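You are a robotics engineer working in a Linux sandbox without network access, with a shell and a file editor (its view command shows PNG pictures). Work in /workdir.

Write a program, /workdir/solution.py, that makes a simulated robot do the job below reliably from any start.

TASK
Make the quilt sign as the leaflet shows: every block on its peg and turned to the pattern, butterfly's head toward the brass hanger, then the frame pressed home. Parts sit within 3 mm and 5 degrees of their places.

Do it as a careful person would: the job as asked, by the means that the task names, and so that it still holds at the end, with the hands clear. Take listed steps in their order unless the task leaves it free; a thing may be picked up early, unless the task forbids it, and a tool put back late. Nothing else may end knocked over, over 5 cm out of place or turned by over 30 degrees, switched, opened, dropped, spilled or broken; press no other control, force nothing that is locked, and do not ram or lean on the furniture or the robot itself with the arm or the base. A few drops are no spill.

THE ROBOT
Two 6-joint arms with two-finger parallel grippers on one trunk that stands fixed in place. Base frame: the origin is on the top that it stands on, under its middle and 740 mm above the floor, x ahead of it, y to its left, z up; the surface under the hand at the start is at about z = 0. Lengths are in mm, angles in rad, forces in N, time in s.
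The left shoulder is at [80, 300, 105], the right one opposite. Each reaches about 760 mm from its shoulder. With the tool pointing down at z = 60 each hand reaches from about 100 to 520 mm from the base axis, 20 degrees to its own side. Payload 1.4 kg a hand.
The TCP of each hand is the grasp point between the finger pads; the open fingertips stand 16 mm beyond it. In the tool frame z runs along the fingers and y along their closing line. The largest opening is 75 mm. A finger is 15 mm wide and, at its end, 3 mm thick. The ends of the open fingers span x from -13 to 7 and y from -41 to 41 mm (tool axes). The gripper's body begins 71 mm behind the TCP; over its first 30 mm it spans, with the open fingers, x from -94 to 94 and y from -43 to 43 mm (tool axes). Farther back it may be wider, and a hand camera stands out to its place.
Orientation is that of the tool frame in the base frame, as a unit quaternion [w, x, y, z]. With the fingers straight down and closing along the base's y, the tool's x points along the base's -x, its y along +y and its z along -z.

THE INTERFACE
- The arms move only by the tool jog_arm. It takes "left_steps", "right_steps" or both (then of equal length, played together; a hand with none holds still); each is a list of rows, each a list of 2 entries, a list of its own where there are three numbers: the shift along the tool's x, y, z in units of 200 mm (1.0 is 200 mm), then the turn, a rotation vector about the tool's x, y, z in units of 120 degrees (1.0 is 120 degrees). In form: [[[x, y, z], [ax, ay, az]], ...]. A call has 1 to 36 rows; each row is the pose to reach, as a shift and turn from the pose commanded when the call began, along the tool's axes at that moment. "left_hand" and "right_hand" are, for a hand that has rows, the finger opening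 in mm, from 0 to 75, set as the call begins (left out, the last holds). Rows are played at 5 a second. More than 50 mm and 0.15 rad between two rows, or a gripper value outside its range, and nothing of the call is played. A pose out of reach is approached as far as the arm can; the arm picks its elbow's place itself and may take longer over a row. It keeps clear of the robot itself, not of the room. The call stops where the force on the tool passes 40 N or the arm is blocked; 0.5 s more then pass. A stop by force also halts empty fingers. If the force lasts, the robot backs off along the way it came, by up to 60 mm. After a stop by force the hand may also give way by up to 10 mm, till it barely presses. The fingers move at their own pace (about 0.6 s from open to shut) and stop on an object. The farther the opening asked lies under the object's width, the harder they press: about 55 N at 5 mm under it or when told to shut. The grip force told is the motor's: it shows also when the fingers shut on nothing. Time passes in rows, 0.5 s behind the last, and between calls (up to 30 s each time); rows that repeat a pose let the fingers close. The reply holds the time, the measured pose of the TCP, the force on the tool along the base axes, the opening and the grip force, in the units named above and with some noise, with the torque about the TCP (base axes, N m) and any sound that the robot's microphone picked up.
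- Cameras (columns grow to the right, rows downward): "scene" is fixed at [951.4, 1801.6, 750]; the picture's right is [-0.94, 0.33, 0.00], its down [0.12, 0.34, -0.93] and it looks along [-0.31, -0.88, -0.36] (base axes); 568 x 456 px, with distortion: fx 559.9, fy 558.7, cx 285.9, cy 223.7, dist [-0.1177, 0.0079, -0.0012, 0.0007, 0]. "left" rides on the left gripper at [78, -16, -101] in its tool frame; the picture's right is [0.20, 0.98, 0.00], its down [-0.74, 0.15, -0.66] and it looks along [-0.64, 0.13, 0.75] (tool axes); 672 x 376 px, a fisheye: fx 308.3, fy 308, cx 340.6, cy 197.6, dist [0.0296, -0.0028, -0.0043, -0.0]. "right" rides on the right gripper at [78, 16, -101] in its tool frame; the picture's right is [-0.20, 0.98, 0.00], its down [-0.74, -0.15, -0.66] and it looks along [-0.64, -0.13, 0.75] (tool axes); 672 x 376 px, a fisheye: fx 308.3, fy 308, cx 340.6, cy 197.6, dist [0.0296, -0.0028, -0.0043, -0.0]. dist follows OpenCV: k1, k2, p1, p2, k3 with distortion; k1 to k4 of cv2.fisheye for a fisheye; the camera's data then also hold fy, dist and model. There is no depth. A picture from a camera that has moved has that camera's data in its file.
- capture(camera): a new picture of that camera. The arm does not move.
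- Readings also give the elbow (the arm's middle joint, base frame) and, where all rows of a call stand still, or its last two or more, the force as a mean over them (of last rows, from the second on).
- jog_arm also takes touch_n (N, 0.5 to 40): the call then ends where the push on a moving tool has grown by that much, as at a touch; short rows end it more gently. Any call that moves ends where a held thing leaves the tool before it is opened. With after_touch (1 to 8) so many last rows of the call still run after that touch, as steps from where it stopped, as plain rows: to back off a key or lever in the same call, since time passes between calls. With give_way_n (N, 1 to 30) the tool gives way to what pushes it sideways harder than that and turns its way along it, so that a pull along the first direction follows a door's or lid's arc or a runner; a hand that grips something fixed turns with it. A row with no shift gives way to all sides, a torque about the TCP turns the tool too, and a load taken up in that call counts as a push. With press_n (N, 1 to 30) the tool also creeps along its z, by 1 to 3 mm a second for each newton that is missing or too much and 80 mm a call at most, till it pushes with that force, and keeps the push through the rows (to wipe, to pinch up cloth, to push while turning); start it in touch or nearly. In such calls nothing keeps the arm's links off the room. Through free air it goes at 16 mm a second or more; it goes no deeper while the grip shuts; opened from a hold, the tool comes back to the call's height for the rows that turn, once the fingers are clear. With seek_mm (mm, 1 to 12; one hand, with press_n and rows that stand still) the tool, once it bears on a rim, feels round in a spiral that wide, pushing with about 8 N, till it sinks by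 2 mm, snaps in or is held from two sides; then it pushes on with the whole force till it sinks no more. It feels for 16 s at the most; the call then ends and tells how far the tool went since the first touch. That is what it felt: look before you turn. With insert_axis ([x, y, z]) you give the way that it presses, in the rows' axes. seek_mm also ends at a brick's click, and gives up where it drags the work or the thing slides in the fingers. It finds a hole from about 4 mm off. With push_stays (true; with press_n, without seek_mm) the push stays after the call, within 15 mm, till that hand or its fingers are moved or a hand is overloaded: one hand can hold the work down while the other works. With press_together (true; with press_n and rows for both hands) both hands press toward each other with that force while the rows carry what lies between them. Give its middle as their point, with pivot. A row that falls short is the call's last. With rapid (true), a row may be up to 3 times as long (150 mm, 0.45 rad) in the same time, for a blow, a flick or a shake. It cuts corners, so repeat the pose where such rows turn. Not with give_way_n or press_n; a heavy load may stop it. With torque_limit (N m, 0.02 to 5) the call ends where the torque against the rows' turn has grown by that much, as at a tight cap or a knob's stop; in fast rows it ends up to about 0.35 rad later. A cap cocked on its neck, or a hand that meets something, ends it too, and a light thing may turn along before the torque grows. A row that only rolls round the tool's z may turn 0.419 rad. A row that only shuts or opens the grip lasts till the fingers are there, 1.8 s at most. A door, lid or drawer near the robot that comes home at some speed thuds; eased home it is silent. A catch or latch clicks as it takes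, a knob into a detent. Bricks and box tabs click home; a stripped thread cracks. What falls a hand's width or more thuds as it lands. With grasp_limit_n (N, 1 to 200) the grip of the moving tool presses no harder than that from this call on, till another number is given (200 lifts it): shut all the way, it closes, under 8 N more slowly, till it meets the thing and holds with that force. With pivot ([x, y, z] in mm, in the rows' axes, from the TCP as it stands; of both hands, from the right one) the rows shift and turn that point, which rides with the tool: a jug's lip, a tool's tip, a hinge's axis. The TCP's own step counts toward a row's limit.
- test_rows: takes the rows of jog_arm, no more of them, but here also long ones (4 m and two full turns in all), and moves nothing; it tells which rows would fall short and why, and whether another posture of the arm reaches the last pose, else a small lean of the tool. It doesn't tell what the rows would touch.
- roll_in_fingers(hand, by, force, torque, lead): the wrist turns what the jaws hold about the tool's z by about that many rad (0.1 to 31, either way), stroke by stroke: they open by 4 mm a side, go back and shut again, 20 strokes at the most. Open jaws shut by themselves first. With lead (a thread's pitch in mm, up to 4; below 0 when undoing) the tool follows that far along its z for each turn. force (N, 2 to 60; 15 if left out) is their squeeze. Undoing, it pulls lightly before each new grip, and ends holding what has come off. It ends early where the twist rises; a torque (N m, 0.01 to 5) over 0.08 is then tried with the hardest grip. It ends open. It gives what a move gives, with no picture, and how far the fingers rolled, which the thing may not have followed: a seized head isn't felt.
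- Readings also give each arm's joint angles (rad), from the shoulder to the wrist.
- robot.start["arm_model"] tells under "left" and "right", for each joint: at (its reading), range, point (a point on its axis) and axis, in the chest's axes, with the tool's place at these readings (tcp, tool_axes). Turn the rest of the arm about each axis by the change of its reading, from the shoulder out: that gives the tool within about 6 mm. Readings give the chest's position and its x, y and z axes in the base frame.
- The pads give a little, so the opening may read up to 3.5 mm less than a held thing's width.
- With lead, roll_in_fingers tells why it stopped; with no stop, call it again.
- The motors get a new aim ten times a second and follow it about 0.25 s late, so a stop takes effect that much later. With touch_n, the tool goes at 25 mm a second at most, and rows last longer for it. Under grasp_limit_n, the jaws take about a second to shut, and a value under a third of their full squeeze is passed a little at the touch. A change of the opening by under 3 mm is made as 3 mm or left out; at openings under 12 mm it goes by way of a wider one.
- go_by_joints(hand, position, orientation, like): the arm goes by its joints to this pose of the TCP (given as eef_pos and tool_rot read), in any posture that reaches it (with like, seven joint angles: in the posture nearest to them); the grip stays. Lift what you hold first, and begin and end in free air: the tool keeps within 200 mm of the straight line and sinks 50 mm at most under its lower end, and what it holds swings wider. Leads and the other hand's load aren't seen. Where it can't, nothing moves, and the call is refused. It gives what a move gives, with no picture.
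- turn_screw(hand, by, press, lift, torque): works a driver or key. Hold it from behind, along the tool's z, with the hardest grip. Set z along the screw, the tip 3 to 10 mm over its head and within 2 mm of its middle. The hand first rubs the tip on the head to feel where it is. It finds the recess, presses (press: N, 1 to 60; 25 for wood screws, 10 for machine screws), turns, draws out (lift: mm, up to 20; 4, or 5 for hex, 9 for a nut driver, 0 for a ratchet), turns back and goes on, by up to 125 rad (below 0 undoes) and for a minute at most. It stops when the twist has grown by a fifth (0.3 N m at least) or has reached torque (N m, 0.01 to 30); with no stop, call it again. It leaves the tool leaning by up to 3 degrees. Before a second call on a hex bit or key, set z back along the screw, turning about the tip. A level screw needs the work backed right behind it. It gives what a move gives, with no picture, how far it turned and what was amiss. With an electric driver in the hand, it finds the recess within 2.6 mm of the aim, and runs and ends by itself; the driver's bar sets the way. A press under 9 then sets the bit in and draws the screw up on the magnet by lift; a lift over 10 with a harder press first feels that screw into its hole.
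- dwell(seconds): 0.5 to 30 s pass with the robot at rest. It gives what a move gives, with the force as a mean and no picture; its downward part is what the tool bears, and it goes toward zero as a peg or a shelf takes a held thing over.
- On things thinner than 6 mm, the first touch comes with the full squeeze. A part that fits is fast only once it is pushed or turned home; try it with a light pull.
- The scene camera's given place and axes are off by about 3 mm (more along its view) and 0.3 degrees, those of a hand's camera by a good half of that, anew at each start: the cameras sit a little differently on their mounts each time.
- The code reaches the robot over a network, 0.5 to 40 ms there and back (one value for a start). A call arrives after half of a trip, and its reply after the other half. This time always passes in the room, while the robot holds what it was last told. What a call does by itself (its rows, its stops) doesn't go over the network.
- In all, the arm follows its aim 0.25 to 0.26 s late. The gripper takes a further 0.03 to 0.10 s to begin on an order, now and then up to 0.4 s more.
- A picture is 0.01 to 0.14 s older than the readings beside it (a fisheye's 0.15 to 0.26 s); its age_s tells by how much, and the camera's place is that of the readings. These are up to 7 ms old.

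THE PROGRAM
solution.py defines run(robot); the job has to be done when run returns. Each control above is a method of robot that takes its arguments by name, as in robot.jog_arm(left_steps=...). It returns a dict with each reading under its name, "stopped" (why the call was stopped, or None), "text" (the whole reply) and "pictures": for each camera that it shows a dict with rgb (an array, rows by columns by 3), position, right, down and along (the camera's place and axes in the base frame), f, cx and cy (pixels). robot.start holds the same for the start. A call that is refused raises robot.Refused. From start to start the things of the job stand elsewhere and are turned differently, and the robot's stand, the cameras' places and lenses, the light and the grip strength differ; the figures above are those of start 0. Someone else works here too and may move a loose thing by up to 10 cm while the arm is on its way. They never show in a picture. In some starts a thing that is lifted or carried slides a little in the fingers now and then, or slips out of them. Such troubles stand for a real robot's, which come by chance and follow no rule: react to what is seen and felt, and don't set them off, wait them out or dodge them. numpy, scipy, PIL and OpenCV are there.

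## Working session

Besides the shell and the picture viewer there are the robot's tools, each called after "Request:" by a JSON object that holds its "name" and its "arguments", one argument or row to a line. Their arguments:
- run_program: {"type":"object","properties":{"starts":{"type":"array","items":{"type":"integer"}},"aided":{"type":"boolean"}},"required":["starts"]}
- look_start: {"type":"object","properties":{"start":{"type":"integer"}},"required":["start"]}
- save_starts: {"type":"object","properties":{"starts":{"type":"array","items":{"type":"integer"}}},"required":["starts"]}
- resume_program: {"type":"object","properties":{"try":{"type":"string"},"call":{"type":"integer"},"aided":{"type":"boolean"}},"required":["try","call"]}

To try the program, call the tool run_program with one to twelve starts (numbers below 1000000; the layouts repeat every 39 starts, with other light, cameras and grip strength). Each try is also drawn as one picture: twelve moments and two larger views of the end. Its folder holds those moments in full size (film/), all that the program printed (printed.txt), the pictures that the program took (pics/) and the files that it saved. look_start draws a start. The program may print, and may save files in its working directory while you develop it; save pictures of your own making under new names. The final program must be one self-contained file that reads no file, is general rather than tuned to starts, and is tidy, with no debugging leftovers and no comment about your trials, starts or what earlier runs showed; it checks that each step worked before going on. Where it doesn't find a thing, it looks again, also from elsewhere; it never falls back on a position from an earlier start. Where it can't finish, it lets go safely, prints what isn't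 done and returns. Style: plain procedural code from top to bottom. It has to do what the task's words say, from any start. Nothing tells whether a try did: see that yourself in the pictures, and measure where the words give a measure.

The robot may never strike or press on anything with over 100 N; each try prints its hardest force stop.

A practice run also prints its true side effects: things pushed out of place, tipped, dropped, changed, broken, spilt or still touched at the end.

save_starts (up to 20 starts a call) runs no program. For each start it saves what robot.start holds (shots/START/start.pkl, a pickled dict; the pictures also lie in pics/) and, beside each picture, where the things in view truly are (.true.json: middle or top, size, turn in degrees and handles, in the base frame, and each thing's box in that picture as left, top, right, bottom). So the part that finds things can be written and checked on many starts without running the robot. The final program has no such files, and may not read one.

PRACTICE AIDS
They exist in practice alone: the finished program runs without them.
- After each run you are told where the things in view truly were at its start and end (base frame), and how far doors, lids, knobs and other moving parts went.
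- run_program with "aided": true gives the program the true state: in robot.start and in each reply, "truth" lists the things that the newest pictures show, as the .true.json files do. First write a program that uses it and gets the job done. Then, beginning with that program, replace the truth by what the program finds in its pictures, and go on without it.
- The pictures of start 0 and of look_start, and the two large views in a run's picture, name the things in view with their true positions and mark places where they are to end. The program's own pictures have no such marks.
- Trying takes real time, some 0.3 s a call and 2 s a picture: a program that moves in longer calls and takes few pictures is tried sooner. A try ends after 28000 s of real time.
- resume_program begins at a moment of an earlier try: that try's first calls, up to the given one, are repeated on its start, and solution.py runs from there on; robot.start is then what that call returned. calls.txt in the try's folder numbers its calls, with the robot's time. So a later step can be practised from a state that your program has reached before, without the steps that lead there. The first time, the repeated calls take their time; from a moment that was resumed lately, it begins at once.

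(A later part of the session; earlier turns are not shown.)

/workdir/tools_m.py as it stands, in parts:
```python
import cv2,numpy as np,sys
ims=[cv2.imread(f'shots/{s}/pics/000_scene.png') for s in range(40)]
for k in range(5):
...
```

View /workdir/v/m0.png

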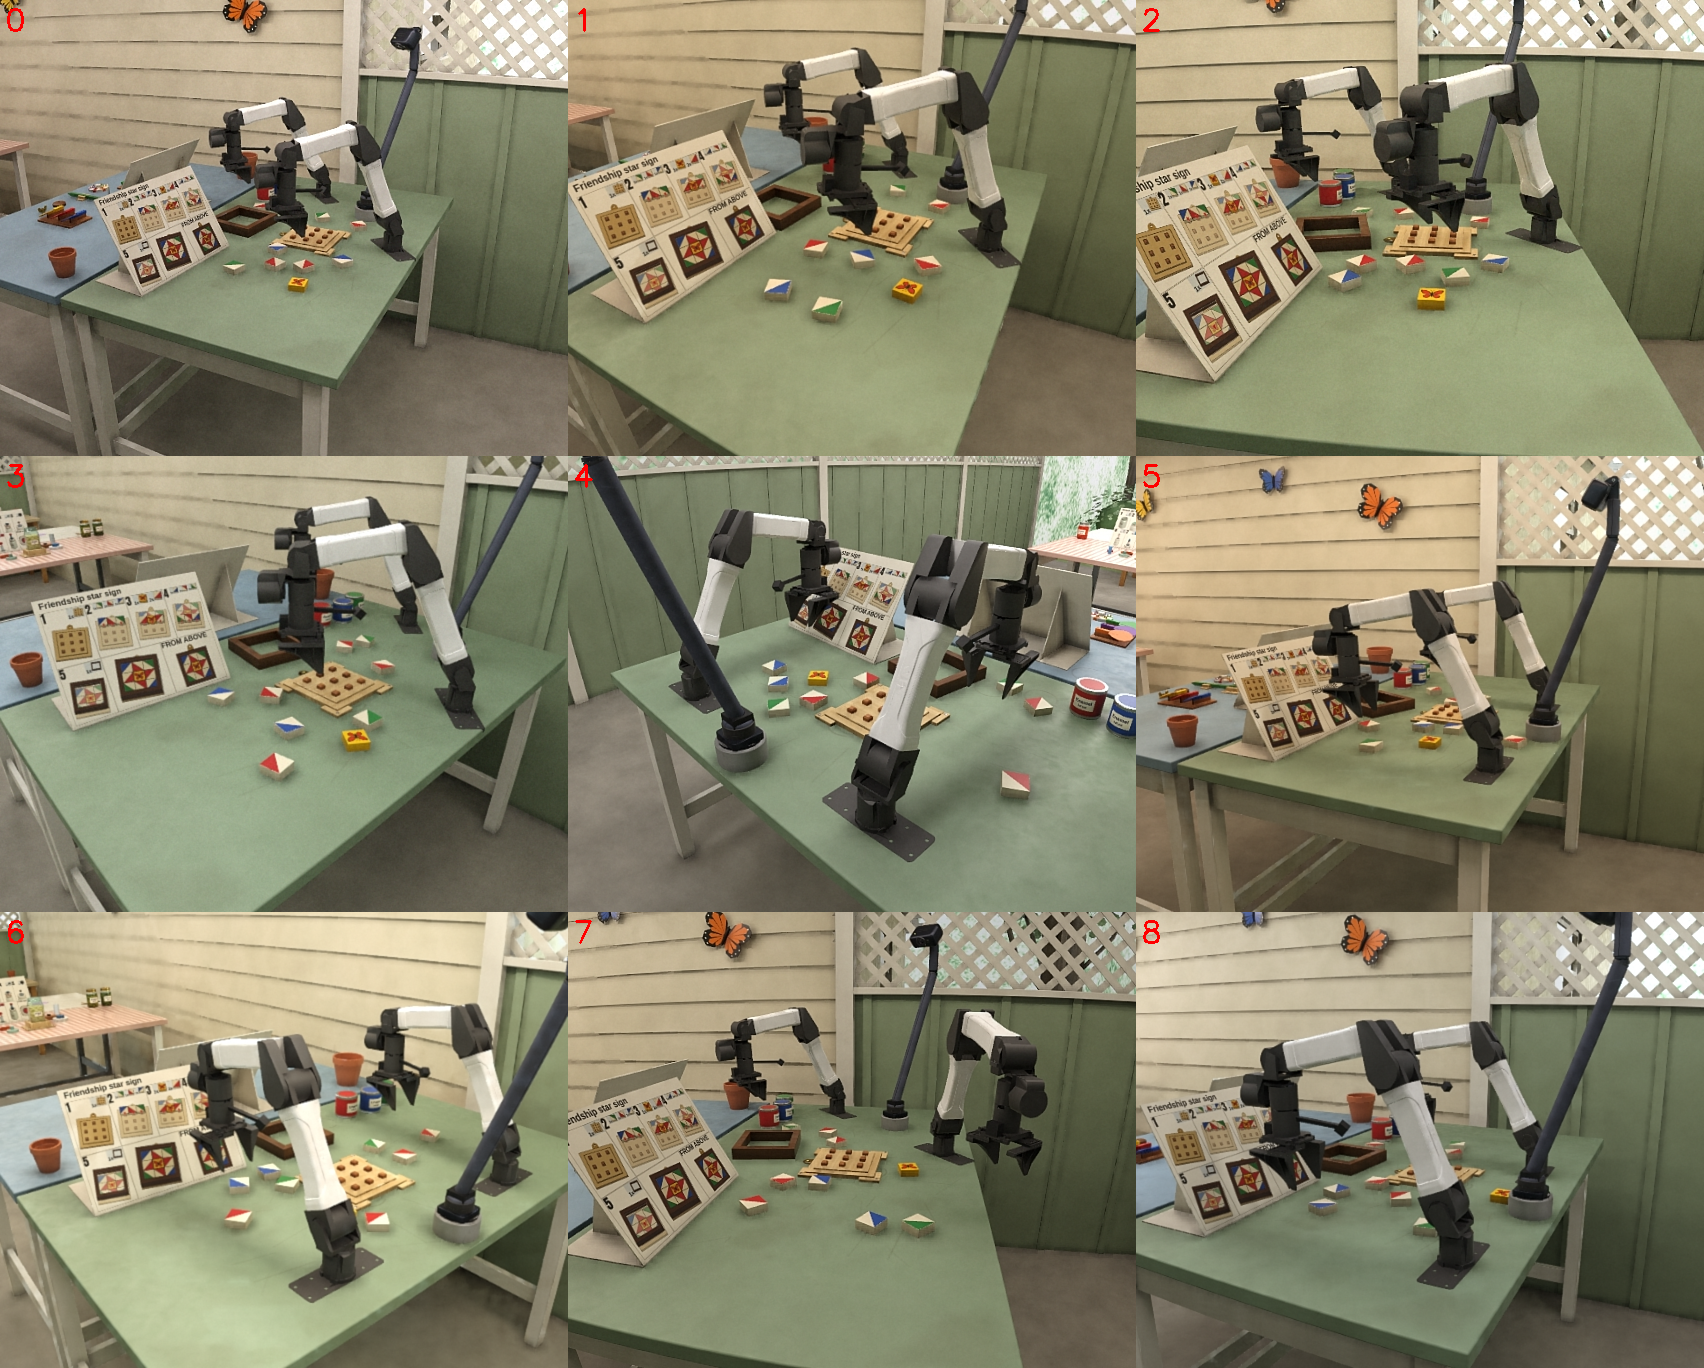

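```bash
cd /workdir; cat > /workdir/tools_leaf.py <<'E'
import cv2,numpy as np,json
out=[]
for s in range(39):
    im=cv2.imread(f'shots/{s}/pics/000_scene.png')
    for t in json.load(open(f'shots/{s}/pics/000_scene.true.json'))['things']:
        if t['name']=='quilt sign leaflet' and 'box' in t:
            l,tp,r,b=t['box']; l=max(l,0);tp=max(tp,0)
            c=im[tp:b,l:r]
            k=400/max(c.shape[:2]); c=cv2.resize(c,None,fx=k,fy=k,interpolation=cv2.INTER_CUBIC)
            o=np.zeros((400,400,3),np.uint8); o[:c.shape[0],:c.shape[1]]=c[:400,:400]
            cv2.putText(o,str(s),(5,30),0,1,(0,0,255),2); out.append(o)
print(len(out))
for k in range(2):
    sub=out[k*16:(k+1)*16]
    while len(sub)<16: sub.append(np.zeros_like(out[0]))
    cv2.imwrite(f'v/l{k}.png',np.vstack([np.hstack(sub[r*4:r*4+4]) for r in range(4)]))
im=cv2.imread('shots/3/pics/000_scene.png')
cv2.imwrite('v/a.png',cv2.resize(im[100:290,20:250],None,fx=6,fy=6,interpolation=cv2.INTER_CUBIC))
E
python3 tools_leaf.py
```

```text
30
```

View /workdir/v/l0.png

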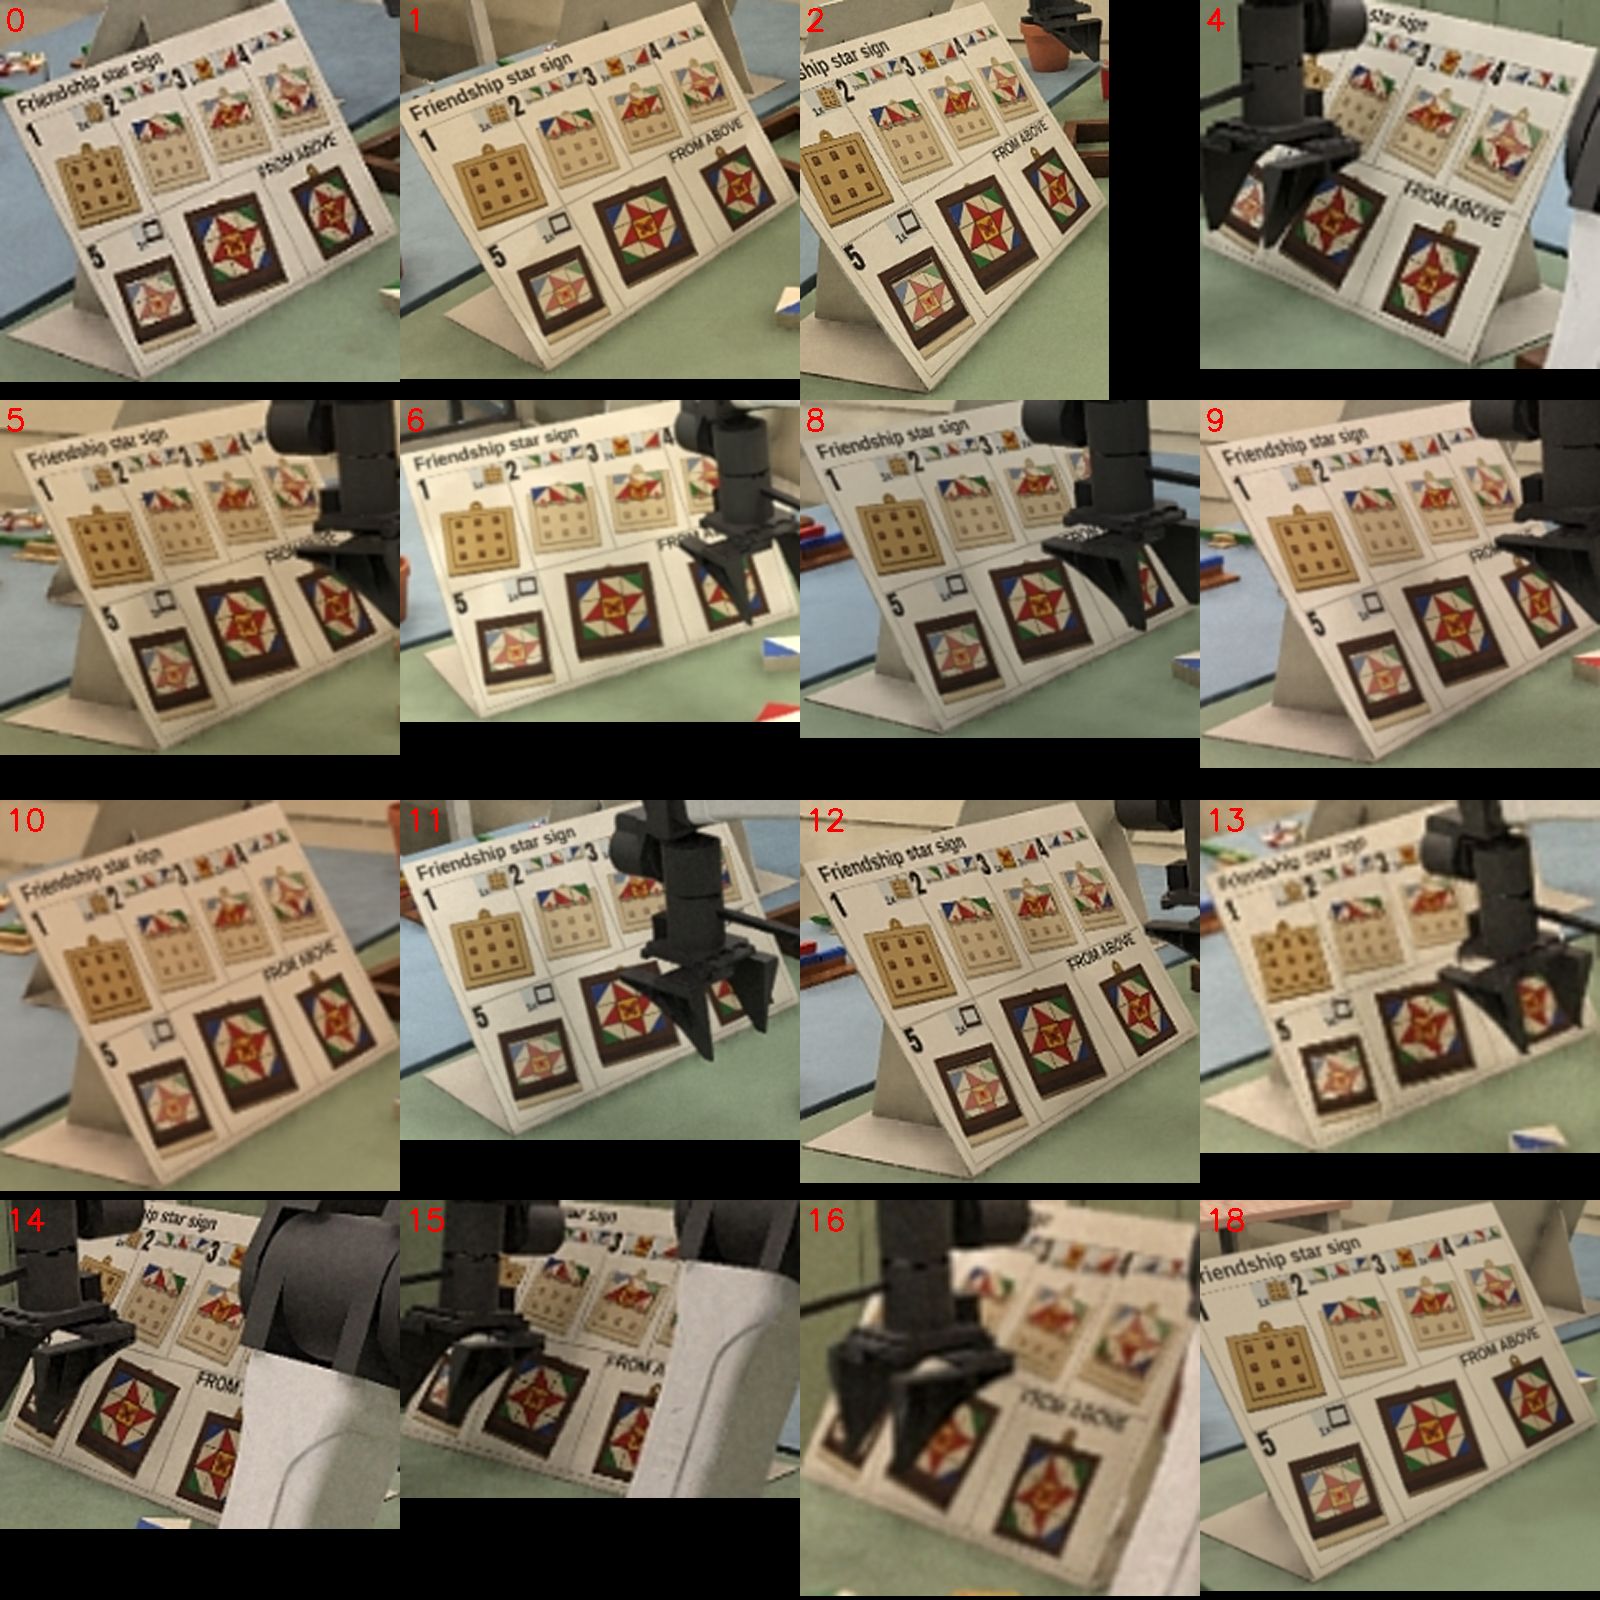

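View /workdir/v/a.png

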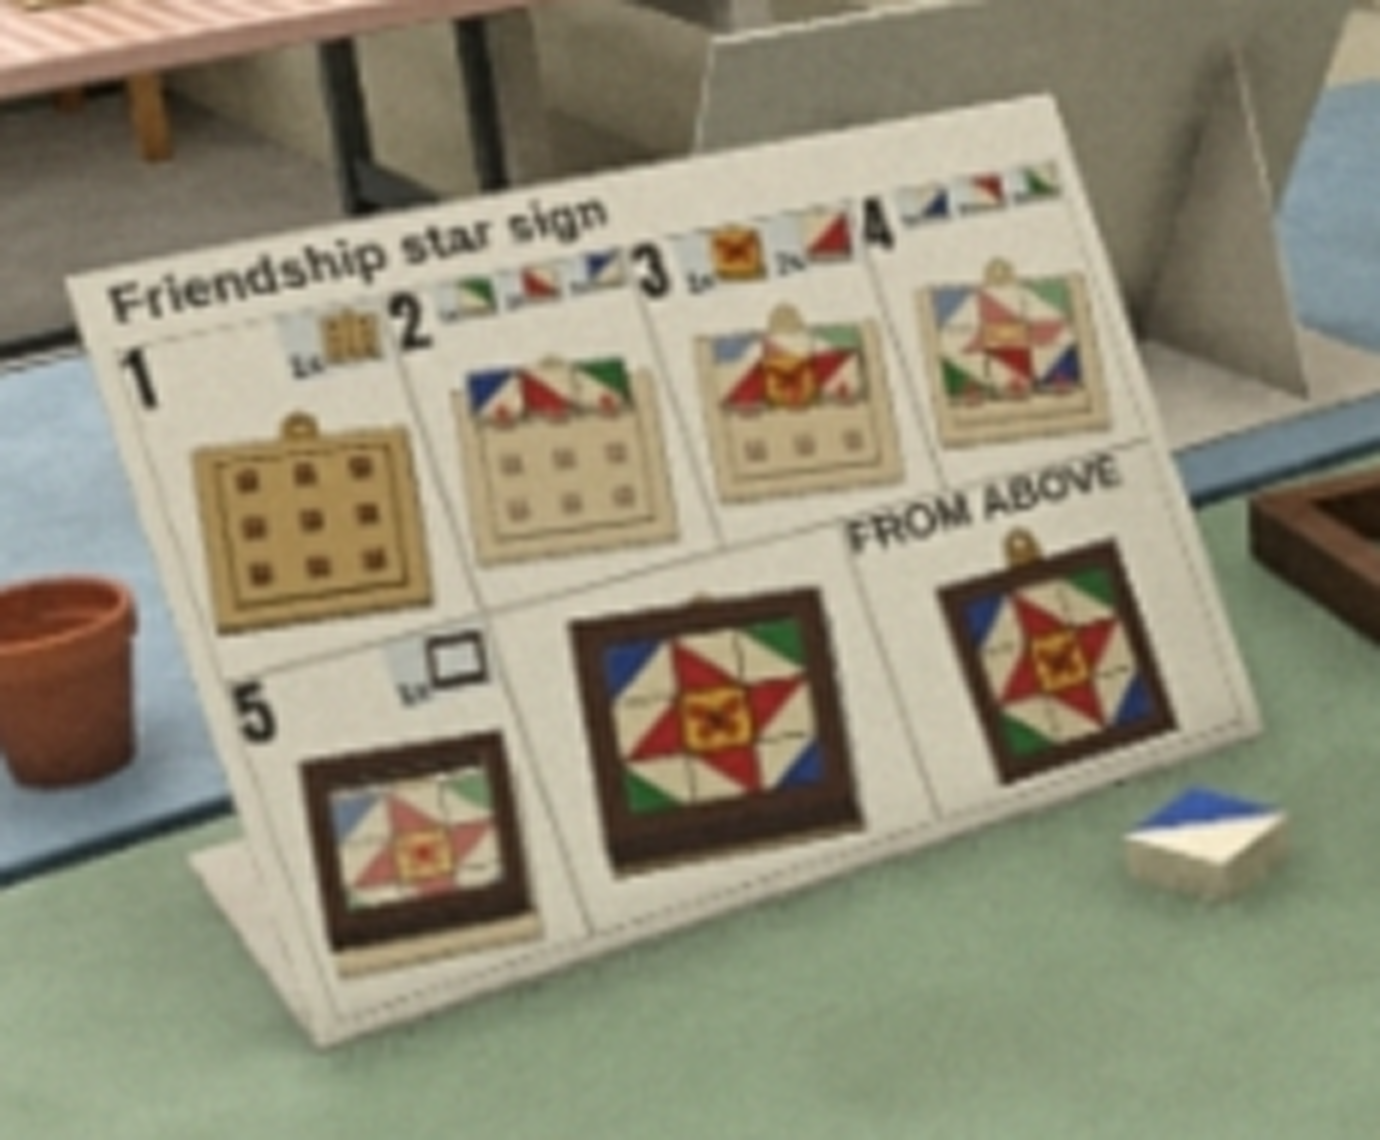

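```bash
cd /workdir; cat > kin.py <<'E'
import numpy as np,pickle
from scipy.spatial.transform import Rotation as Rot
np.set_printoptions(precision=3,suppress=True,linewidth=160)
def fk(m,q):
    R=np.array(m['tool_axes']).T; p=np.array(m['tcp'],float)
    pts=[np.array(x,float) for x in m['point']]; axs=[np.array(x,float) for x in m['axis']]
    for i in range(6,-1,-1):
        a=np.array(m['axis'][i])
        if not a.any(): continue
        Q=Rot.from_rotvec(a/np.linalg.norm(a)*(q[i]-m['at'][i])).as_matrix()
        c=np.array(m['point'][i]); p=c+Q@(p-c); R=Q@R
        for j in range(i+1,7): pts[j]=c+Q@(pts[j]-c); axs[j]=Q@axs[j]
    return p,R,pts,axs
if __name__=='__main__':
  for s in [0,7,12]:
    d=pickle.load(open(f'shots/{s}/start.pkl','rb'))
    for h in ['left','right']:
        m=d['arm_model'][h]
        p,R,pts,axs=fk(m,[0,0,0,np.pi/2,np.pi/2,np.pi/2,0])
        print(s,h,p,R.round(3).tolist()); print(np.hstack([pts,axs]))
E
python3 kin.py
```

```text
0 left [280.957 300.019  83.697] [[-1.0, -0.0, 0.0], [0.0, 1.0, 0.0], [0.0, -0.0, -1.0]]
[[ 60.    300.    -40.9     0.      0.     -1.   ]
 [ 80.001 299.975   0.     -0.      1.      0.   ]
 [ 80.001 299.975   0.      0.      0.      0.   ]
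 [ 79.957 299.949 264.034  -0.      1.     -0.   ]
 [325.034 299.949 324.034  -0.      1.     -0.   ]
 [364.504 299.973 250.05    1.      0.      0.   ]
 [325.006 300.006 214.776  -0.     -0.      1.   ]]
0 right [ 280.996 -300.008   83.788] [[-1.0, -0.0, 0.0], [-0.0, 1.0, 0.0], [-0.0, 0.0, -1.0]]
[[  60.    -300.     -40.9      0.       0.       1.   ]
 [  80.001 -299.971    0.      -0.       1.       0.   ]
 [  80.001 -299.971    0.       0.       0.       0.   ]
 [  79.981 -299.963  264.054   -0.       1.      -0.   ]
 [ 324.987 -300.015  324.049   -0.       1.      -0.   ]
 [ 364.451 -300.041  250.06    -1.      -0.      -0.   ]
 [ 324.993 -300.049  214.729    0.       0.      -1.   ]]
7 left [280.959 299.974  83.751] [[-1.0, 0.0, 0.0], [-0.0, 1.0, -0.0], [-0.0, -0.0, -1.0]]
[[ 60.    300.    -40.9     0.      0.     -1.   ]
 [ 80.041 299.972   0.      0.      1.      0.   ]
 [ 80.041 299.972   0.      0.      0.      0.   ]
 [ 80.027 299.969 263.994   0.      1.     -0.   ]
 [324.998 299.943 324.031   0.      1.     -0.   ]
 [364.515 299.985 250.007   1.     -0.      0.   ]
 [324.939 300.002 214.718  -0.      0.      1.   ]]
7 right [ 280.968 -300.022   83.766] [[-1.0, -0.0, 0.0], [-0.0, 1.0, -0.0], [-0.0, -0.0, -1.0]]
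[[  60.    -300.     -40.9      0.       0.       1.   ]
 [  80.001 -299.971    0.       0.       1.       0.   ]
 [  80.001 -299.971    0.       0.       0.       0.   ]
 [  79.975 -299.954  264.051    0.       1.      -0.   ]
 [ 324.944 -300.005  324.078    0.       1.      -0.   ]
 [ 364.487 -300.028  250.083   -1.       0.      -0.   ]
 [ 325.004 -300.009  214.747    0.      -0.      -1.   ]]
12 left [280.998 300.029  83.778] [[-1.0, -0.0, 0.0], [0.0, 1.0, 0.0], [-0.0, -0.0, -1.0]]
[[ 60.    300.    -40.9     0.      0.     -1.   ]
 [ 80.001 299.954   0.      0.      1.      0.   ]
 [ 80.001 299.954   0.      0.      0.      0.   ]
 [ 79.992 300.018 264.07    0.      1.      0.   ]
 [324.941 299.948 324.057   0.      1.      0.   ]
 [364.501 300.05  249.994   1.     -0.     -0.   ]
 [324.927 300.043 214.752  -0.     -0.      1.   ]]
12 right [ 280.977 -300.012   83.752] [[-1.0, 0.0, -0.0], [-0.0, 1.0, -0.0], [-0.0, -0.0, -1.0]]
[[  60.    -300.     -40.9      0.       0.       1.   ]
 [  80.001 -299.975    0.      -0.       1.       0.   ]
 [  80.001 -299.975    0.       0.       0.       0.   ]
 [  79.968 -300.017  264.082   -0.       1.      -0.   ]
 [ 324.905 -300.01   324.045   -0.       1.       0.   ]
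 [ 364.412 -300.032  250.078   -1.      -0.      -0.   ]
 [ 324.921 -300.003  214.777   -0.      -0.      -1.   ]]
```

Request:
{"name": "look_start", "arguments": {
  "start": 32
}}

```text
clock: 0.0
left_eef_pos: [399.9, 294.8, 114.3]
left_tool_rot: [0.0, -0.001, 1.0, -0.005]
left_ft_force: [-0.7, -0.5, 0.1]
left_wrist_torque: [0.01, -0.01, 0.05]
left_finger_gap: 74.9
left_finger_force: 0.0
left_joint angles: [0.009, 0.438, 0.0, 1.332, 1.372, 1.56, 0.01]
left_elbow: [192.1, 299.1, 344.1]
right_eef_pos: [397.7, -294.9, 121.6]
right_tool_rot: [-0.011, 0.002, 1.0, 0.006]
right_ft_force: [0.5, -0.9, 0.2]
right_wrist_torque: [0.01, 0.02, 0.0]
right_finger_gap: 74.9
right_finger_force: 0.1
right_joint angles: [0.007, 0.454, 0.0, 1.285, 1.428, 1.559, 0.012]
right_elbow: [196.0, -299.2, 342.0]
chest position: [-0.0, 0.2, 104.9]
chest axes: [[1.0, 0.0, 0.0], [0.0, 1.0, 0.0], [0.0, 0.0, 1.0]]
pictures: runs/003_start32/pics/000_scene.png, runs/003_start32/pics/000_right.png, runs/003_start32/pics/000_left.png
```

View /workdir/runs/003_start32/pics/000_scene.png

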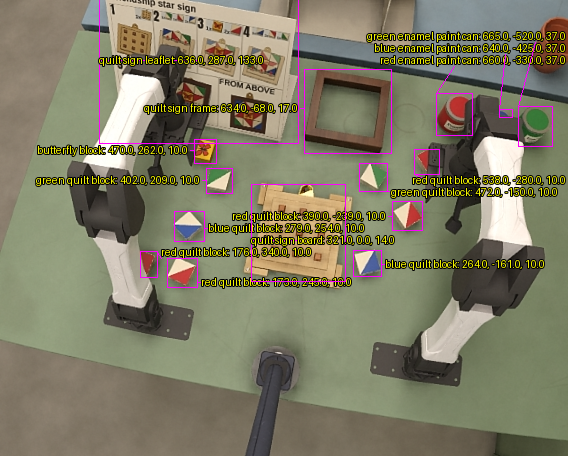

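```bash
cd /workdir; python3 -c "
import cv2,numpy as np
a=cv2.imread('shots/32/pics/000_scene.png'); b=cv2.imread('shots/22/pics/000_scene.png')
cv2.imwrite('v/a.png',np.hstack([cv2.resize(x,None,fx=1.6,fy=1.6,interpolation=cv2.INTER_CUBIC) for x in (a,b)]))
"
```

```text
(no output)
```

View /workdir/v/a.png

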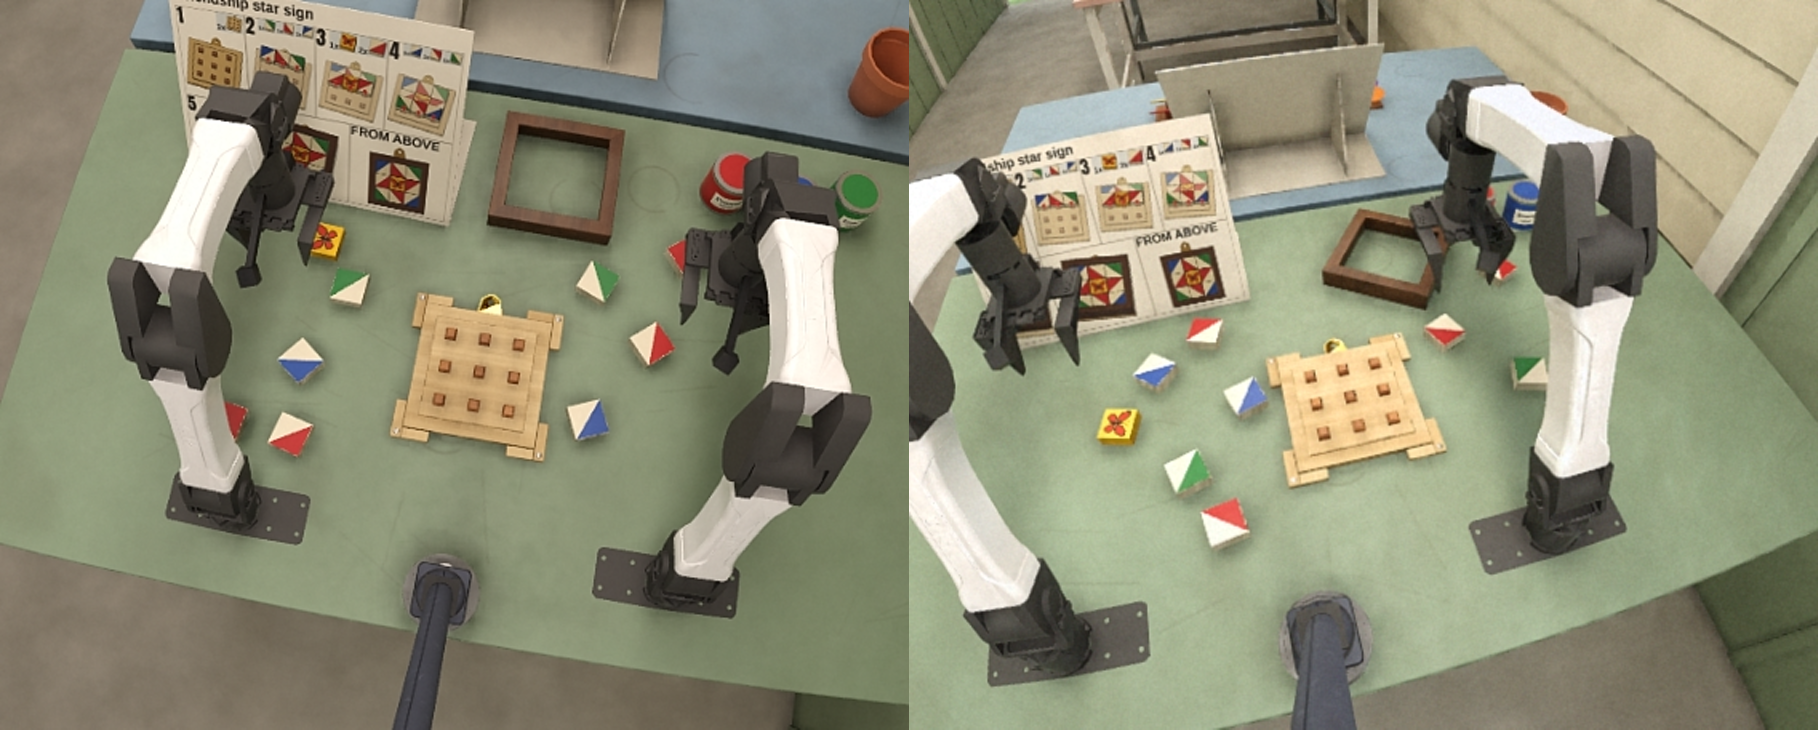

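```bash
cd /workdir; mkdir -p dev; cat > dev/logwrap.py <<'E'

import pickle as _pk, time as _tm
class _Log:
    def __init__(self, robot):
        self._r = robot; self.start = robot.start; self.Refused = robot.Refused; self._n = 0
        self._f = open('log.pkl', 'wb'); self._put('start', {}, robot.start)
    def _put(self, name, kw, r):
        _pk.dump((self._n, name, kw, r), self._f); self._f.flush(); self._n += 1
    def note(self, name, data):
        _pk.dump((self._n - 1, 'note:' + name, {}, data), self._f); self._f.flush()
    def __getattr__(self, name):
        fn = getattr(self._r, name)
        def call(**kw):
            r = fn(**kw); self._put(name, kw, r); return r
        return call
E
cat > dev/base0.py <<'E'
import numpy as np, cv2, time
from scipy.spatial.transform import Rotation as Rot
np.set_printoptions(precision=2,suppress=True,linewidth=160)
DOWN=np.diag([-1.,1,-1])
def rz(a): return Rot.from_rotvec([0,0,a]).as_matrix()
def ry(a): return Rot.from_rotvec([0,a,0]).as_matrix()
def tool(yaw,tilt=0): return rz(np.radians(yaw))@ry(-np.radians(tilt))@DOWN
def quat(R):
    q=Rot.from_matrix(R).as_quat(); return [float(q[3]),float(q[0]),float(q[1]),float(q[2])]
def meas(r,h):
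    q=r[h+'_tool_rot']; return np.array(r[h+'_eef_pos'],float),Rot.from_quat([q[1],q[2],q[3],q[0]]).as_matrix()
CMD={}
def rep(r,h,tag=''):
    p,R=meas(r,h); P,Q=CMD[h]
    print(tag,'t',r['clock'],'p',p,'err',p-P,'rot',np.degrees(Rot.from_matrix(R@Q.T).as_rotvec()),'F',r[h+'_ft_force'],'gap',r[h+'_finger_gap'],r[h+'_finger_force'],'q',r[h+'_joint angles'],r['stopped'],list(r.get('pictures',{})))
def goj(robot,h,p,R):
    r=robot.go_by_joints(hand=h,position=[float(x) for x in p],orientation=quat(R)); CMD[h]=(np.array(p,float),R); rep(r,h,'goj'); return r
def jog(robot,h,p,R=None,step=25,hold=1,**kw):
    P,Q=CMD[h]; p=np.array(p,float)
    if R is None: R=Q
    d=Q.T@(p-P); w=Rot.from_matrix(Q.T@R).as_rotvec()
    n=int(max(1,np.ceil(np.linalg.norm(d)/step),np.ceil(np.linalg.norm(w)/0.14)))
    rows=[[(d*k/n/200).tolist(),(w*k/n/np.radians(120)).tolist()] for k in range(1,n+1)]
    rows+=[rows[-1]]*hold
    r=robot.jog_arm(**{h+'_steps':rows},**kw); CMD[h]=(p,R); rep(r,h,'jog'); return r
E
cat > dev/e1.py <<'E'
def run(robot):
    robot=_Log(robot); h='left'
    t=time.time()
    r=goj(robot,h,[300,180,150],tool(-30)); print(r['text'])
    r=robot.capture(camera='left'); print(r['text'])
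    r=jog(robot,h,[298,127,150],tool(-45)); print(r['text']); robot.capture(camera='left')
    r=jog(robot,h,[298,127,100],tool(-45)); robot.capture(camera='left')
    r=jog(robot,h,[298,127,60],tool(-45)); robot.capture(camera='left')
    r=jog(robot,h,[350,75,60],tool(-45)); robot.capture(camera='left')
    r=jog(robot,h,[240,185,60],tool(-45)); robot.capture(camera='left')
    r=jog(robot,h,[298,127,100],tool(45)); robot.capture(camera='left')
    r=jog(robot,h,[298,127,60],tool(45)); robot.capture(camera='left')
    r=jog(robot,h,[298,127,100],tool(-45));
    r=jog(robot,h,[298,127,100],tool(-135)); robot.capture(camera='left')
    r=jog(robot,h,[298,127,60],tool(-135)); robot.capture(camera='left')
    r=jog(robot,h,[298,127,100],tool(-45));
    r=jog(robot,h,[396,350,100],tool(16)); robot.capture(camera='left')
    r=jog(robot,h,[396,350,50],tool(16)); robot.capture(camera='left')
    h='right'
    r=goj(robot,h,[430,-130,130],tool(38,10)); robot.capture(camera='right')
    r=jog(robot,h,[440,-110,80],tool(38,10)); robot.capture(camera='right')
    print(time.time()-t)
E
cat dev/base0.py dev/logwrap.py dev/e1.py > solution.py
```

```text
(no output)
```

Request:
{"name": "run_program", "arguments": {
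  "starts": [0],
  "aided": true
}}

```text
start 0: the program ran to its end; ended at 29 s after 30 calls; force stops 0; side effects: none; picture: runs/004_start0/film.png
truly, at the start (base frame, mm): blue quilt block middle [269.0, 356.0, 10.0], turned -164.0 degrees; red quilt block middle [396.0, 350.0, 10.0], turned 106.0 degrees; green quilt block middle [601.0, 285.0, 10.0], turned -148.0 degrees; red quilt block middle [85.0, 94.0, 10.0], turned -2.0 degrees; butterfly block middle [455.0, 459.0, 10.0], turned 55.0 degrees; red quilt block middle [364.0, -226.0, 10.0], turned 65.0 degrees; green quilt block middle [174.0, -35.0, 10.0], turned -100.0 degrees; red quilt block middle [475.0, 305.0, 10.0], turned -60.0 degrees; blue quilt block middle [430.0, 192.0, 10.0], turned 26.0 degrees; quilt sign frame middle [472.0, -86.0, 17.0], turned -142.0 degrees; red enamel paint can middle [304.0, -346.0, 37.0], turned -136.0 degrees; quilt sign board middle [298.0, 127.0, 14.0], turned -135.0 degrees; blue enamel paint can middle [223.0, -400.0, 37.0], turned -148.0 degrees; green enamel paint can middle [173.0, -484.0, 37.0], turned -119.0 degrees; daisy spinner leaflet middle [743.0, -319.0, 133.0], turned 45.0 degrees; quilt sign leaflet middle [792.0, 160.0, 133.0], turned -140.0 degrees
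truly, at the end (base frame, mm): blue quilt block middle [269.0, 356.0, 10.0], turned -164.0 degrees; red quilt block middle [396.0, 350.0, 10.0], turned 106.0 degrees; green quilt block middle [601.0, 285.0, 10.0], turned -148.0 degrees; red quilt block middle [85.0, 94.0, 10.0], turned -2.0 degrees; butterfly block middle [455.0, 459.0, 10.0], turned 55.0 degrees; red quilt block middle [364.0, -226.0, 10.0], turned 65.0 degrees; green quilt block middle [174.0, -35.0, 10.0], turned -100.0 degrees; red quilt block middle [475.0, 305.0, 10.0], turned -60.0 degrees; blue quilt block middle [430.0, 192.0, 10.0], turned 26.0 degrees; quilt sign frame middle [472.0, -86.0, 17.0], turned -142.0 degrees; quilt sign board middle [298.0, 127.0, 14.0], turned -135.0 degrees; red enamel paint can middle [304.0, -346.0, 37.0], turned -136.0 degrees; blue enamel paint can middle [223.0, -400.0, 37.0], turned -148.0 degrees; daisy spinner leaflet middle [743.0, -319.0, 133.0], turned 45.0 degrees; quilt sign leaflet middle [792.0, 160.0, 133.0], turned -140.0 degrees
 tool's z of: [1.92, -2.269]
chest position: [0.1, -0.1, 104.9]
chest axes: [[1.0, 0.0, 0.0], [0.0, 1.0, 0.0], [0.0, 0.0, 1.0]]
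jog t 3.5 p [297.5 127.2 103.9] err [-0.5  0.2  3.9] rot [-0.57  0.11  0.84] F [0.9, 0.9, 1.5] gap 75.0 0.0 q [0.642, 0.248, 0.0, 1.628, 1.262, 1.56, -0.129] None []
jog t 4.6 p [296.5 125.9  63.3] err [-1.5 -1.1  3.3] rot [-0.77 -0.05  0.59] F [0.7, 0.4, 1.5] gap 75.0 0.0 q [0.648, 0.265, 0.0, 1.77, 1.1, 1.56, -0.127] None []
jog t 6.0 p [350.8  76.   60.3] err [0.8 1.  0.3] rot [-1.   -0.33 -0.03] F [-2.8, 3.8, -1.0] gap 75.0 0.0 q [0.667, 0.543, 0.0, 1.386, 1.197, 1.56, -0.119] None []
jog t 8.1 p [239.3 181.5  57.9] err [-0.7 -3.5 -2.1] rot [-0.34  0.39  0.33] F [2.5, -2.3, 1.7] gap 75.0 0.0 q [0.611, -0.012, 0.0, 2.108, 1.049, 1.562, -0.168] None []
jog t 11.2 p [296.4 126.4 100.2] err [-1.6 -0.6  0.2] rot [-0.57 -0.11 -0.84] F [-2.6, 0.8, -1.1] gap 75.0 0.1 q [0.487, 0.119, 0.0, 1.799, 1.216, 1.564, 1.258] None []
jog t 12.3 p [297.2 126.5  63.7] err [-0.8 -0.5  3.7] rot [-0.47 -0.07 -0.59] F [-0.4, -0.1, 0.5] gap 75.0 0.1 q [0.485, 0.147, 0.0, 1.913, 1.077, 1.564, 1.26] None []
jog t 15.5 p [297.9 126.8  98.9] err [-0.1 -0.2 -1.1] rot [-0.66 -0.1   0.8 ] F [-1.5, 2.6, -1.0] gap 75.0 0.0 q [0.644, 0.246, 0.0, 1.648, 1.237, 1.562, -0.127] None []
jog t 18.6 p [298.3 127.4  98.7] err [ 0.3  0.4 -1.3] rot [0.35 0.64 0.8 ] F [2.1, -0.2, -0.2] gap 75.0 0.0 q [0.775, 0.089, 0.0, 1.838, 1.227, 1.567, -1.567] None []
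jog t 19.7 p [296.4 129.2  64.9] err [-1.6  2.2  4.9] rot [-0.15  0.06  0.69] F [0.2, 0.3, 0.9] gap 75.0 0.0 q [0.775, 0.091, 0.0, 1.972, 1.079, 1.567, -1.567] None []
jog t 22.8 p [297.3 127.  100.1] err [-0.7  0.   0.1] rot [-0.24 -0.27 -0.65] F [-2.6, 1.2, -1.3] gap 75.0 0.1 q [0.651, 0.244, 0.0, 1.648, 1.241, 1.569, -0.145] None []
jog t 25.6 p [397.1 350.8 100. ] err [1.1 0.8 0. ] rot [ 0.44 -0.63 -0.94] F [-1.6, -0.4, -0.6] gap 75.0 0.1 q [-0.161, 0.428, 0.0, 1.401, 1.3, 1.578, 0.103] None []
jog t 26.9 p [395.7 349.8  56.8] err [-0.3 -0.2  6.8] rot [ 0.4  -0.41 -0.49] F [0.0, -0.5, 1.1] gap 75.0 0.1 q [-0.159, 0.443, 0.0, 1.552, 1.14, 1.576, 0.11] None []
goj t 27.9 p [ 427.6 -128.3  132.4] err [-2.4  1.7  2.4] rot [ 0.13 -0.15 -0.04] F [-6.2, -1.9, -2.4] gap 75.0 0.1 q [0.445, 0.552, 0.0, 1.072, 1.344, 1.532, -0.215] None []
jog t 29.2 p [ 439.2 -112.    86.5] err [-0.8 -2.   6.5] rot [ 0.32 -0.45  0.32] F [0.4, -1.0, 0.6] gap 75.0 0.0 q [0.466, 0.607, 0.0, 1.168, 1.187, 1.534, -0.199] None []
30.60313105583191
```

```bash
cd /workdir; ls runs/004_start0 runs/004_start0/pics; head -80 runs/004_start0/printed.txt | cut -c1-260; cat runs/004_start0/calls.txt | head -8 | cut -c1-300
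```

```text
runs/004_start0:
calls.txt
film
film.png
log.pkl
pics
printed.txt
solution.py

runs/004_start0/pics:
000_left.json
000_left.png
000_right.json
000_right.png
000_scene.json
000_scene.png
002_left.json
002_left.png
004_left.json
004_left.png
006_left.json
006_left.png
008_left.json
008_left.png
011_left.json
011_left.png
013_left.json
013_left.png
016_left.json
016_left.png
018_left.json
018_left.png
022_left.json
022_left.png
024_left.json
024_left.png
028_left.json
028_left.png
030_left.json
030_left.png
032_right.json
032_right.png
034_right.json
034_right.png
goj t 1.1 p [305.4 176.6 148. ] err [ 5.4 -3.4 -2. ] rot [-1.01 -0.68  0.45] F [4.2, -1.8, 1.4] gap 75.0 0.0 q [0.466, 0.164, 0.0, 1.553, 1.407, 1.559, -0.049] None []
clock: 1.1
left_eef_pos: [305.4, 176.6, 148.0]
left_tool_rot: [0.008, 0.255, 0.967, -0.007]
left_ft_force: [4.2, -1.8, 1.4]
left_wrist_torque: [-0.07, -0.02, 0.01]
left_finger_gap: 75.0
left_finger_force: 0.0
left_joint angles: [0.466, 0.164, 0.0, 1.553, 1.407, 1.559, -0.049]
left_elbow: [116.0, 272.0, 365.0]
right_eef_pos: [398.6, -294.9, 121.0]
right_tool_rot: [-0.009, 0.002, 1.0, 0.005]
right_ft_force: [-0.5, 0.8, -0.2]
right_wrist_torque: [-0.01, 0.01, 0.04]
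right_finger_gap: 75.0
right_finger_force: 0.0
right_joint angles: [0.009, 0.452, 0.0, 1.288, 1.419, 1.56, 0.012]
right_elbow: [195.0, -299.0, 342.2]
chest position: [0.1, -0.1, 104.9]
chest axes: [[1.0, 0.0, 0.0], [0.0, 1.0, 0.0], [0.0, 0.0, 1.0]]
taken
jog t 2.4 p [298.1 127.  150.6] err [0.1 0.  0.6] rot [-0.81 -0.16  0.8 ] F [-2.5, 2.2, -1.8] gap 75.0 0.0 q [0.641, 0.25, 0.0, 1.44, 1.442, 1.56, -0.131] None []
clock: 2.4
left_eef_pos: [298.1, 127.0, 150.6]
left_tool_rot: [0.004, 0.376, 0.926, -0.006]
left_ft_force: [-2.5, 2.2, -1.8]
left_wrist_torque: [-0.05, -0.04, 0.06]
left_finger_gap: 75.0
left_finger_force: 0.0
left_joint angles: [0.641, 0.25, 0.0, 1.44, 1.442, 1.56, -0.131]
left_elbow: [127.9, 249.1, 360.8]
right_eef_pos: [398.6, -294.8, 120.9]
right_tool_rot: [-0.009, 0.002, 1.0, 0.005]
right_ft_force: [0.1, -0.4, -0.5]
right_wrist_torque: [-0.02, 0.02, 0.01]
right_finger_gap: 75.0
right_finger_force: 0.0
right_joint angles: [0.009, 0.452, 0.0, 1.288, 1.419, 1.56, 0.012]
right_elbow: [195.0, -299.0, 342.2]
left joints allow a turn about the tool's z of: [1.92, -2.269]
chest position: [0.1, -0.1, 104.9]
chest axes: [[1.0, 0.0, 0.0], [0.0, 1.0, 0.0], [0.0, 0.0, 1.0]]
jog t 3.5 p [297.5 127.2 103.9] err [-0.5  0.2  3.9] rot [-0.57  0.11  0.84] F [0.9, 0.9, 1.5] gap 75.0 0.0 q [0.642, 0.248, 0.0, 1.628, 1.262, 1.56, -0.129] None []
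jog t 4.6 p [296.5 125.9  63.3] err [-1.5 -1.1  3.3] rot [-0.77 -0.05  0.59] F [0.7, 0.4, 1.5] gap 75.0 0.0 q [0.648, 0.265, 0.0, 1.77, 1.1, 1.56, -0.127] None []
jog t 6.0 p [350.8  76.   60.3] err [0.8 1.  0.3] rot [-1.   -0.33 -0.03] F [-2.8, 3.8, -1.0] gap 75.0 0.0 q [0.667, 0.543, 0.0, 1.386, 1.197, 1.56, -0.119] None []
jog t 8.1 p [239.3 181.5  57.9] err [-0.7 -3.5 -2.1] rot [-0.34  0.39  0.33] F [2.5, -2.3, 1.7] gap 75.0 0.0 q [0.611, -0.012, 0.0, 2.108, 1.049, 1.562, -0.168] None []
jog t 11.2 p [296.4 126.4 100.2] err [-1.6 -0.6  0.2] rot [-0.57 -0.11 -0.84] F [-2.6, 0.8, -1.1] gap 75.0 0.1 q [0.487, 0.119, 0.0, 1.799, 1.216, 1.564, 1.258] None []
jog t 12.3 p [297.2 126.5  63.7] err [-0.8 -0.5  3.7] rot [-0.47 -0.07 -0.59] F [-0.4, -0.1, 0.5] gap 75.0 0.1 q [0.485, 0.147, 0.0, 1.913, 1.077, 1.564, 1.26] None []
jog t 15.5 p [297.9 126.8  98.9] err [-0.1 -0.2 -1.1] rot [-0.66 -0.1   0.8 ] F [-1.5, 2.6, -1.0] gap 75.0 0.0 q [0.644, 0.246, 0.0, 1.648, 1.237, 1.562, -0.127] None []
jog t 18.6 p [298.3 127.4  98.7] err [ 0.3  0.4 -1.3] rot [0.35 0.64 0.8 ] F [2.1, -0.2, -0.2] gap 75.0 0.0 q [0.775, 0.089, 0.0, 1.838, 1.227, 1.567, -1.567] None []
jog t 19.7 p [296.4 129.2  64.9] err [-1.6  2.2  4.9] rot [-0.15  0.06  0.69] F [0.2, 0.3, 0.9] gap 75.0 0.0 q [0.775, 0.091, 0.0, 1.972, 1.079, 1.567, -1.567] None []
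jog t 22.8 p [297.3 127.  100.1] err [-0.7  0.   0.1] rot [-0.24 -0.27 -0.65] F [-2.6, 1.2, -1.3] gap 75.0 0.1 q [0.651, 0.244, 0.0, 1.648, 1.241, 1.569, -0.145] None []
jog t 25.6 p [397.1 350.8 100. ] err [1.1 0.8 0. ] rot [ 0.44 -0.63 -0.94] F [-1.6, -0.4, -0.6] gap 75.0 0.1 q [-0.161, 0.428, 0.0, 1.401, 1.3, 1.578, 0.103] None []
jog t 26.9 p [395.7 349.8  56.8] err [-0.3 -0.2  6.8] rot [ 0.4  -0.41 -0.49] F [0.0, -0.5, 1.1] gap 75.0 0.1 q [-0.159, 0.443, 0.0, 1.552, 1.14, 1.576, 0.11] None []
goj t 27.9 p [ 427.6 -128.3  132.4] err [-2.4  1.7  2.4] rot [ 0.13 -0.15 -0.04] F [-6.2, -1.9, -2.4] gap 75.0 0.1 q [0.445, 0.552, 0.0, 1.072, 1.344, 1.532, -0.215] None []
jog t 29.2 p [ 439.2 -112.    86.5] err [-0.8 -2.   6.5] rot [ 0.32 -0.45  0.32] F [0.4, -1.0, 0.6] gap 75.0 0.0 q [0.466, 0.607, 0.0, 1.168, 1.187, 1.534, -0.199] None []
30.60313105583191
1 1.1 s go_by_joints
2 1.1 s capture
3 2.4 s jog_arm
4 2.4 s capture
5 3.5 s jog_arm
6 3.5 s capture
7 4.6 s jog_arm
8 4.6 s capture
```

```bash
cd /workdir; cat > mont.py <<'E'
import cv2,numpy as np,sys,os
def mont(ims,cols,out,scale=1,labels=None):
    ims=[cv2.resize(i,None,fx=scale,fy=scale,interpolation=cv2.INTER_CUBIC if scale>1 else cv2.INTER_AREA) if scale!=1 else i.copy() for i in ims]
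    H=max(i.shape[0] for i in ims); W=max(i.shape[1] for i in ims)
    rows=(len(ims)+cols-1)//cols
    o=np.zeros((rows*H,cols*W,3),np.uint8)
    for k,i in enumerate(ims):
        if labels: cv2.putText(i,str(labels[k]),(5,20),0,0.6,(255,255,0),2)
        o[k//cols*H:k//cols*H+i.shape[0],k%cols*W:k%cols*W+i.shape[1]]=i
    cv2.imwrite(out,o)
if __name__=='__main__':
    cols=int(sys.argv[1]); sc=float(sys.argv[2]); fs=sys.argv[3:]
    mont([cv2.imread(f) for f in fs],cols,'v/a.png',sc,[os.path.basename(f) for f in fs])
E
cd runs/004_start0/pics; cd /workdir; P=runs/004_start0/pics; python3 mont.py 3 1 $P/004_left.png $P/006_left.png $P/008_left.png $P/011_left.png $P/013_left.png $P/016_left.png $P/018_left.png $P/022_left.png $P/024_left.png $P/030_left.png $P/032_right.png $P/034_right.png
```

```text
(no output)
```

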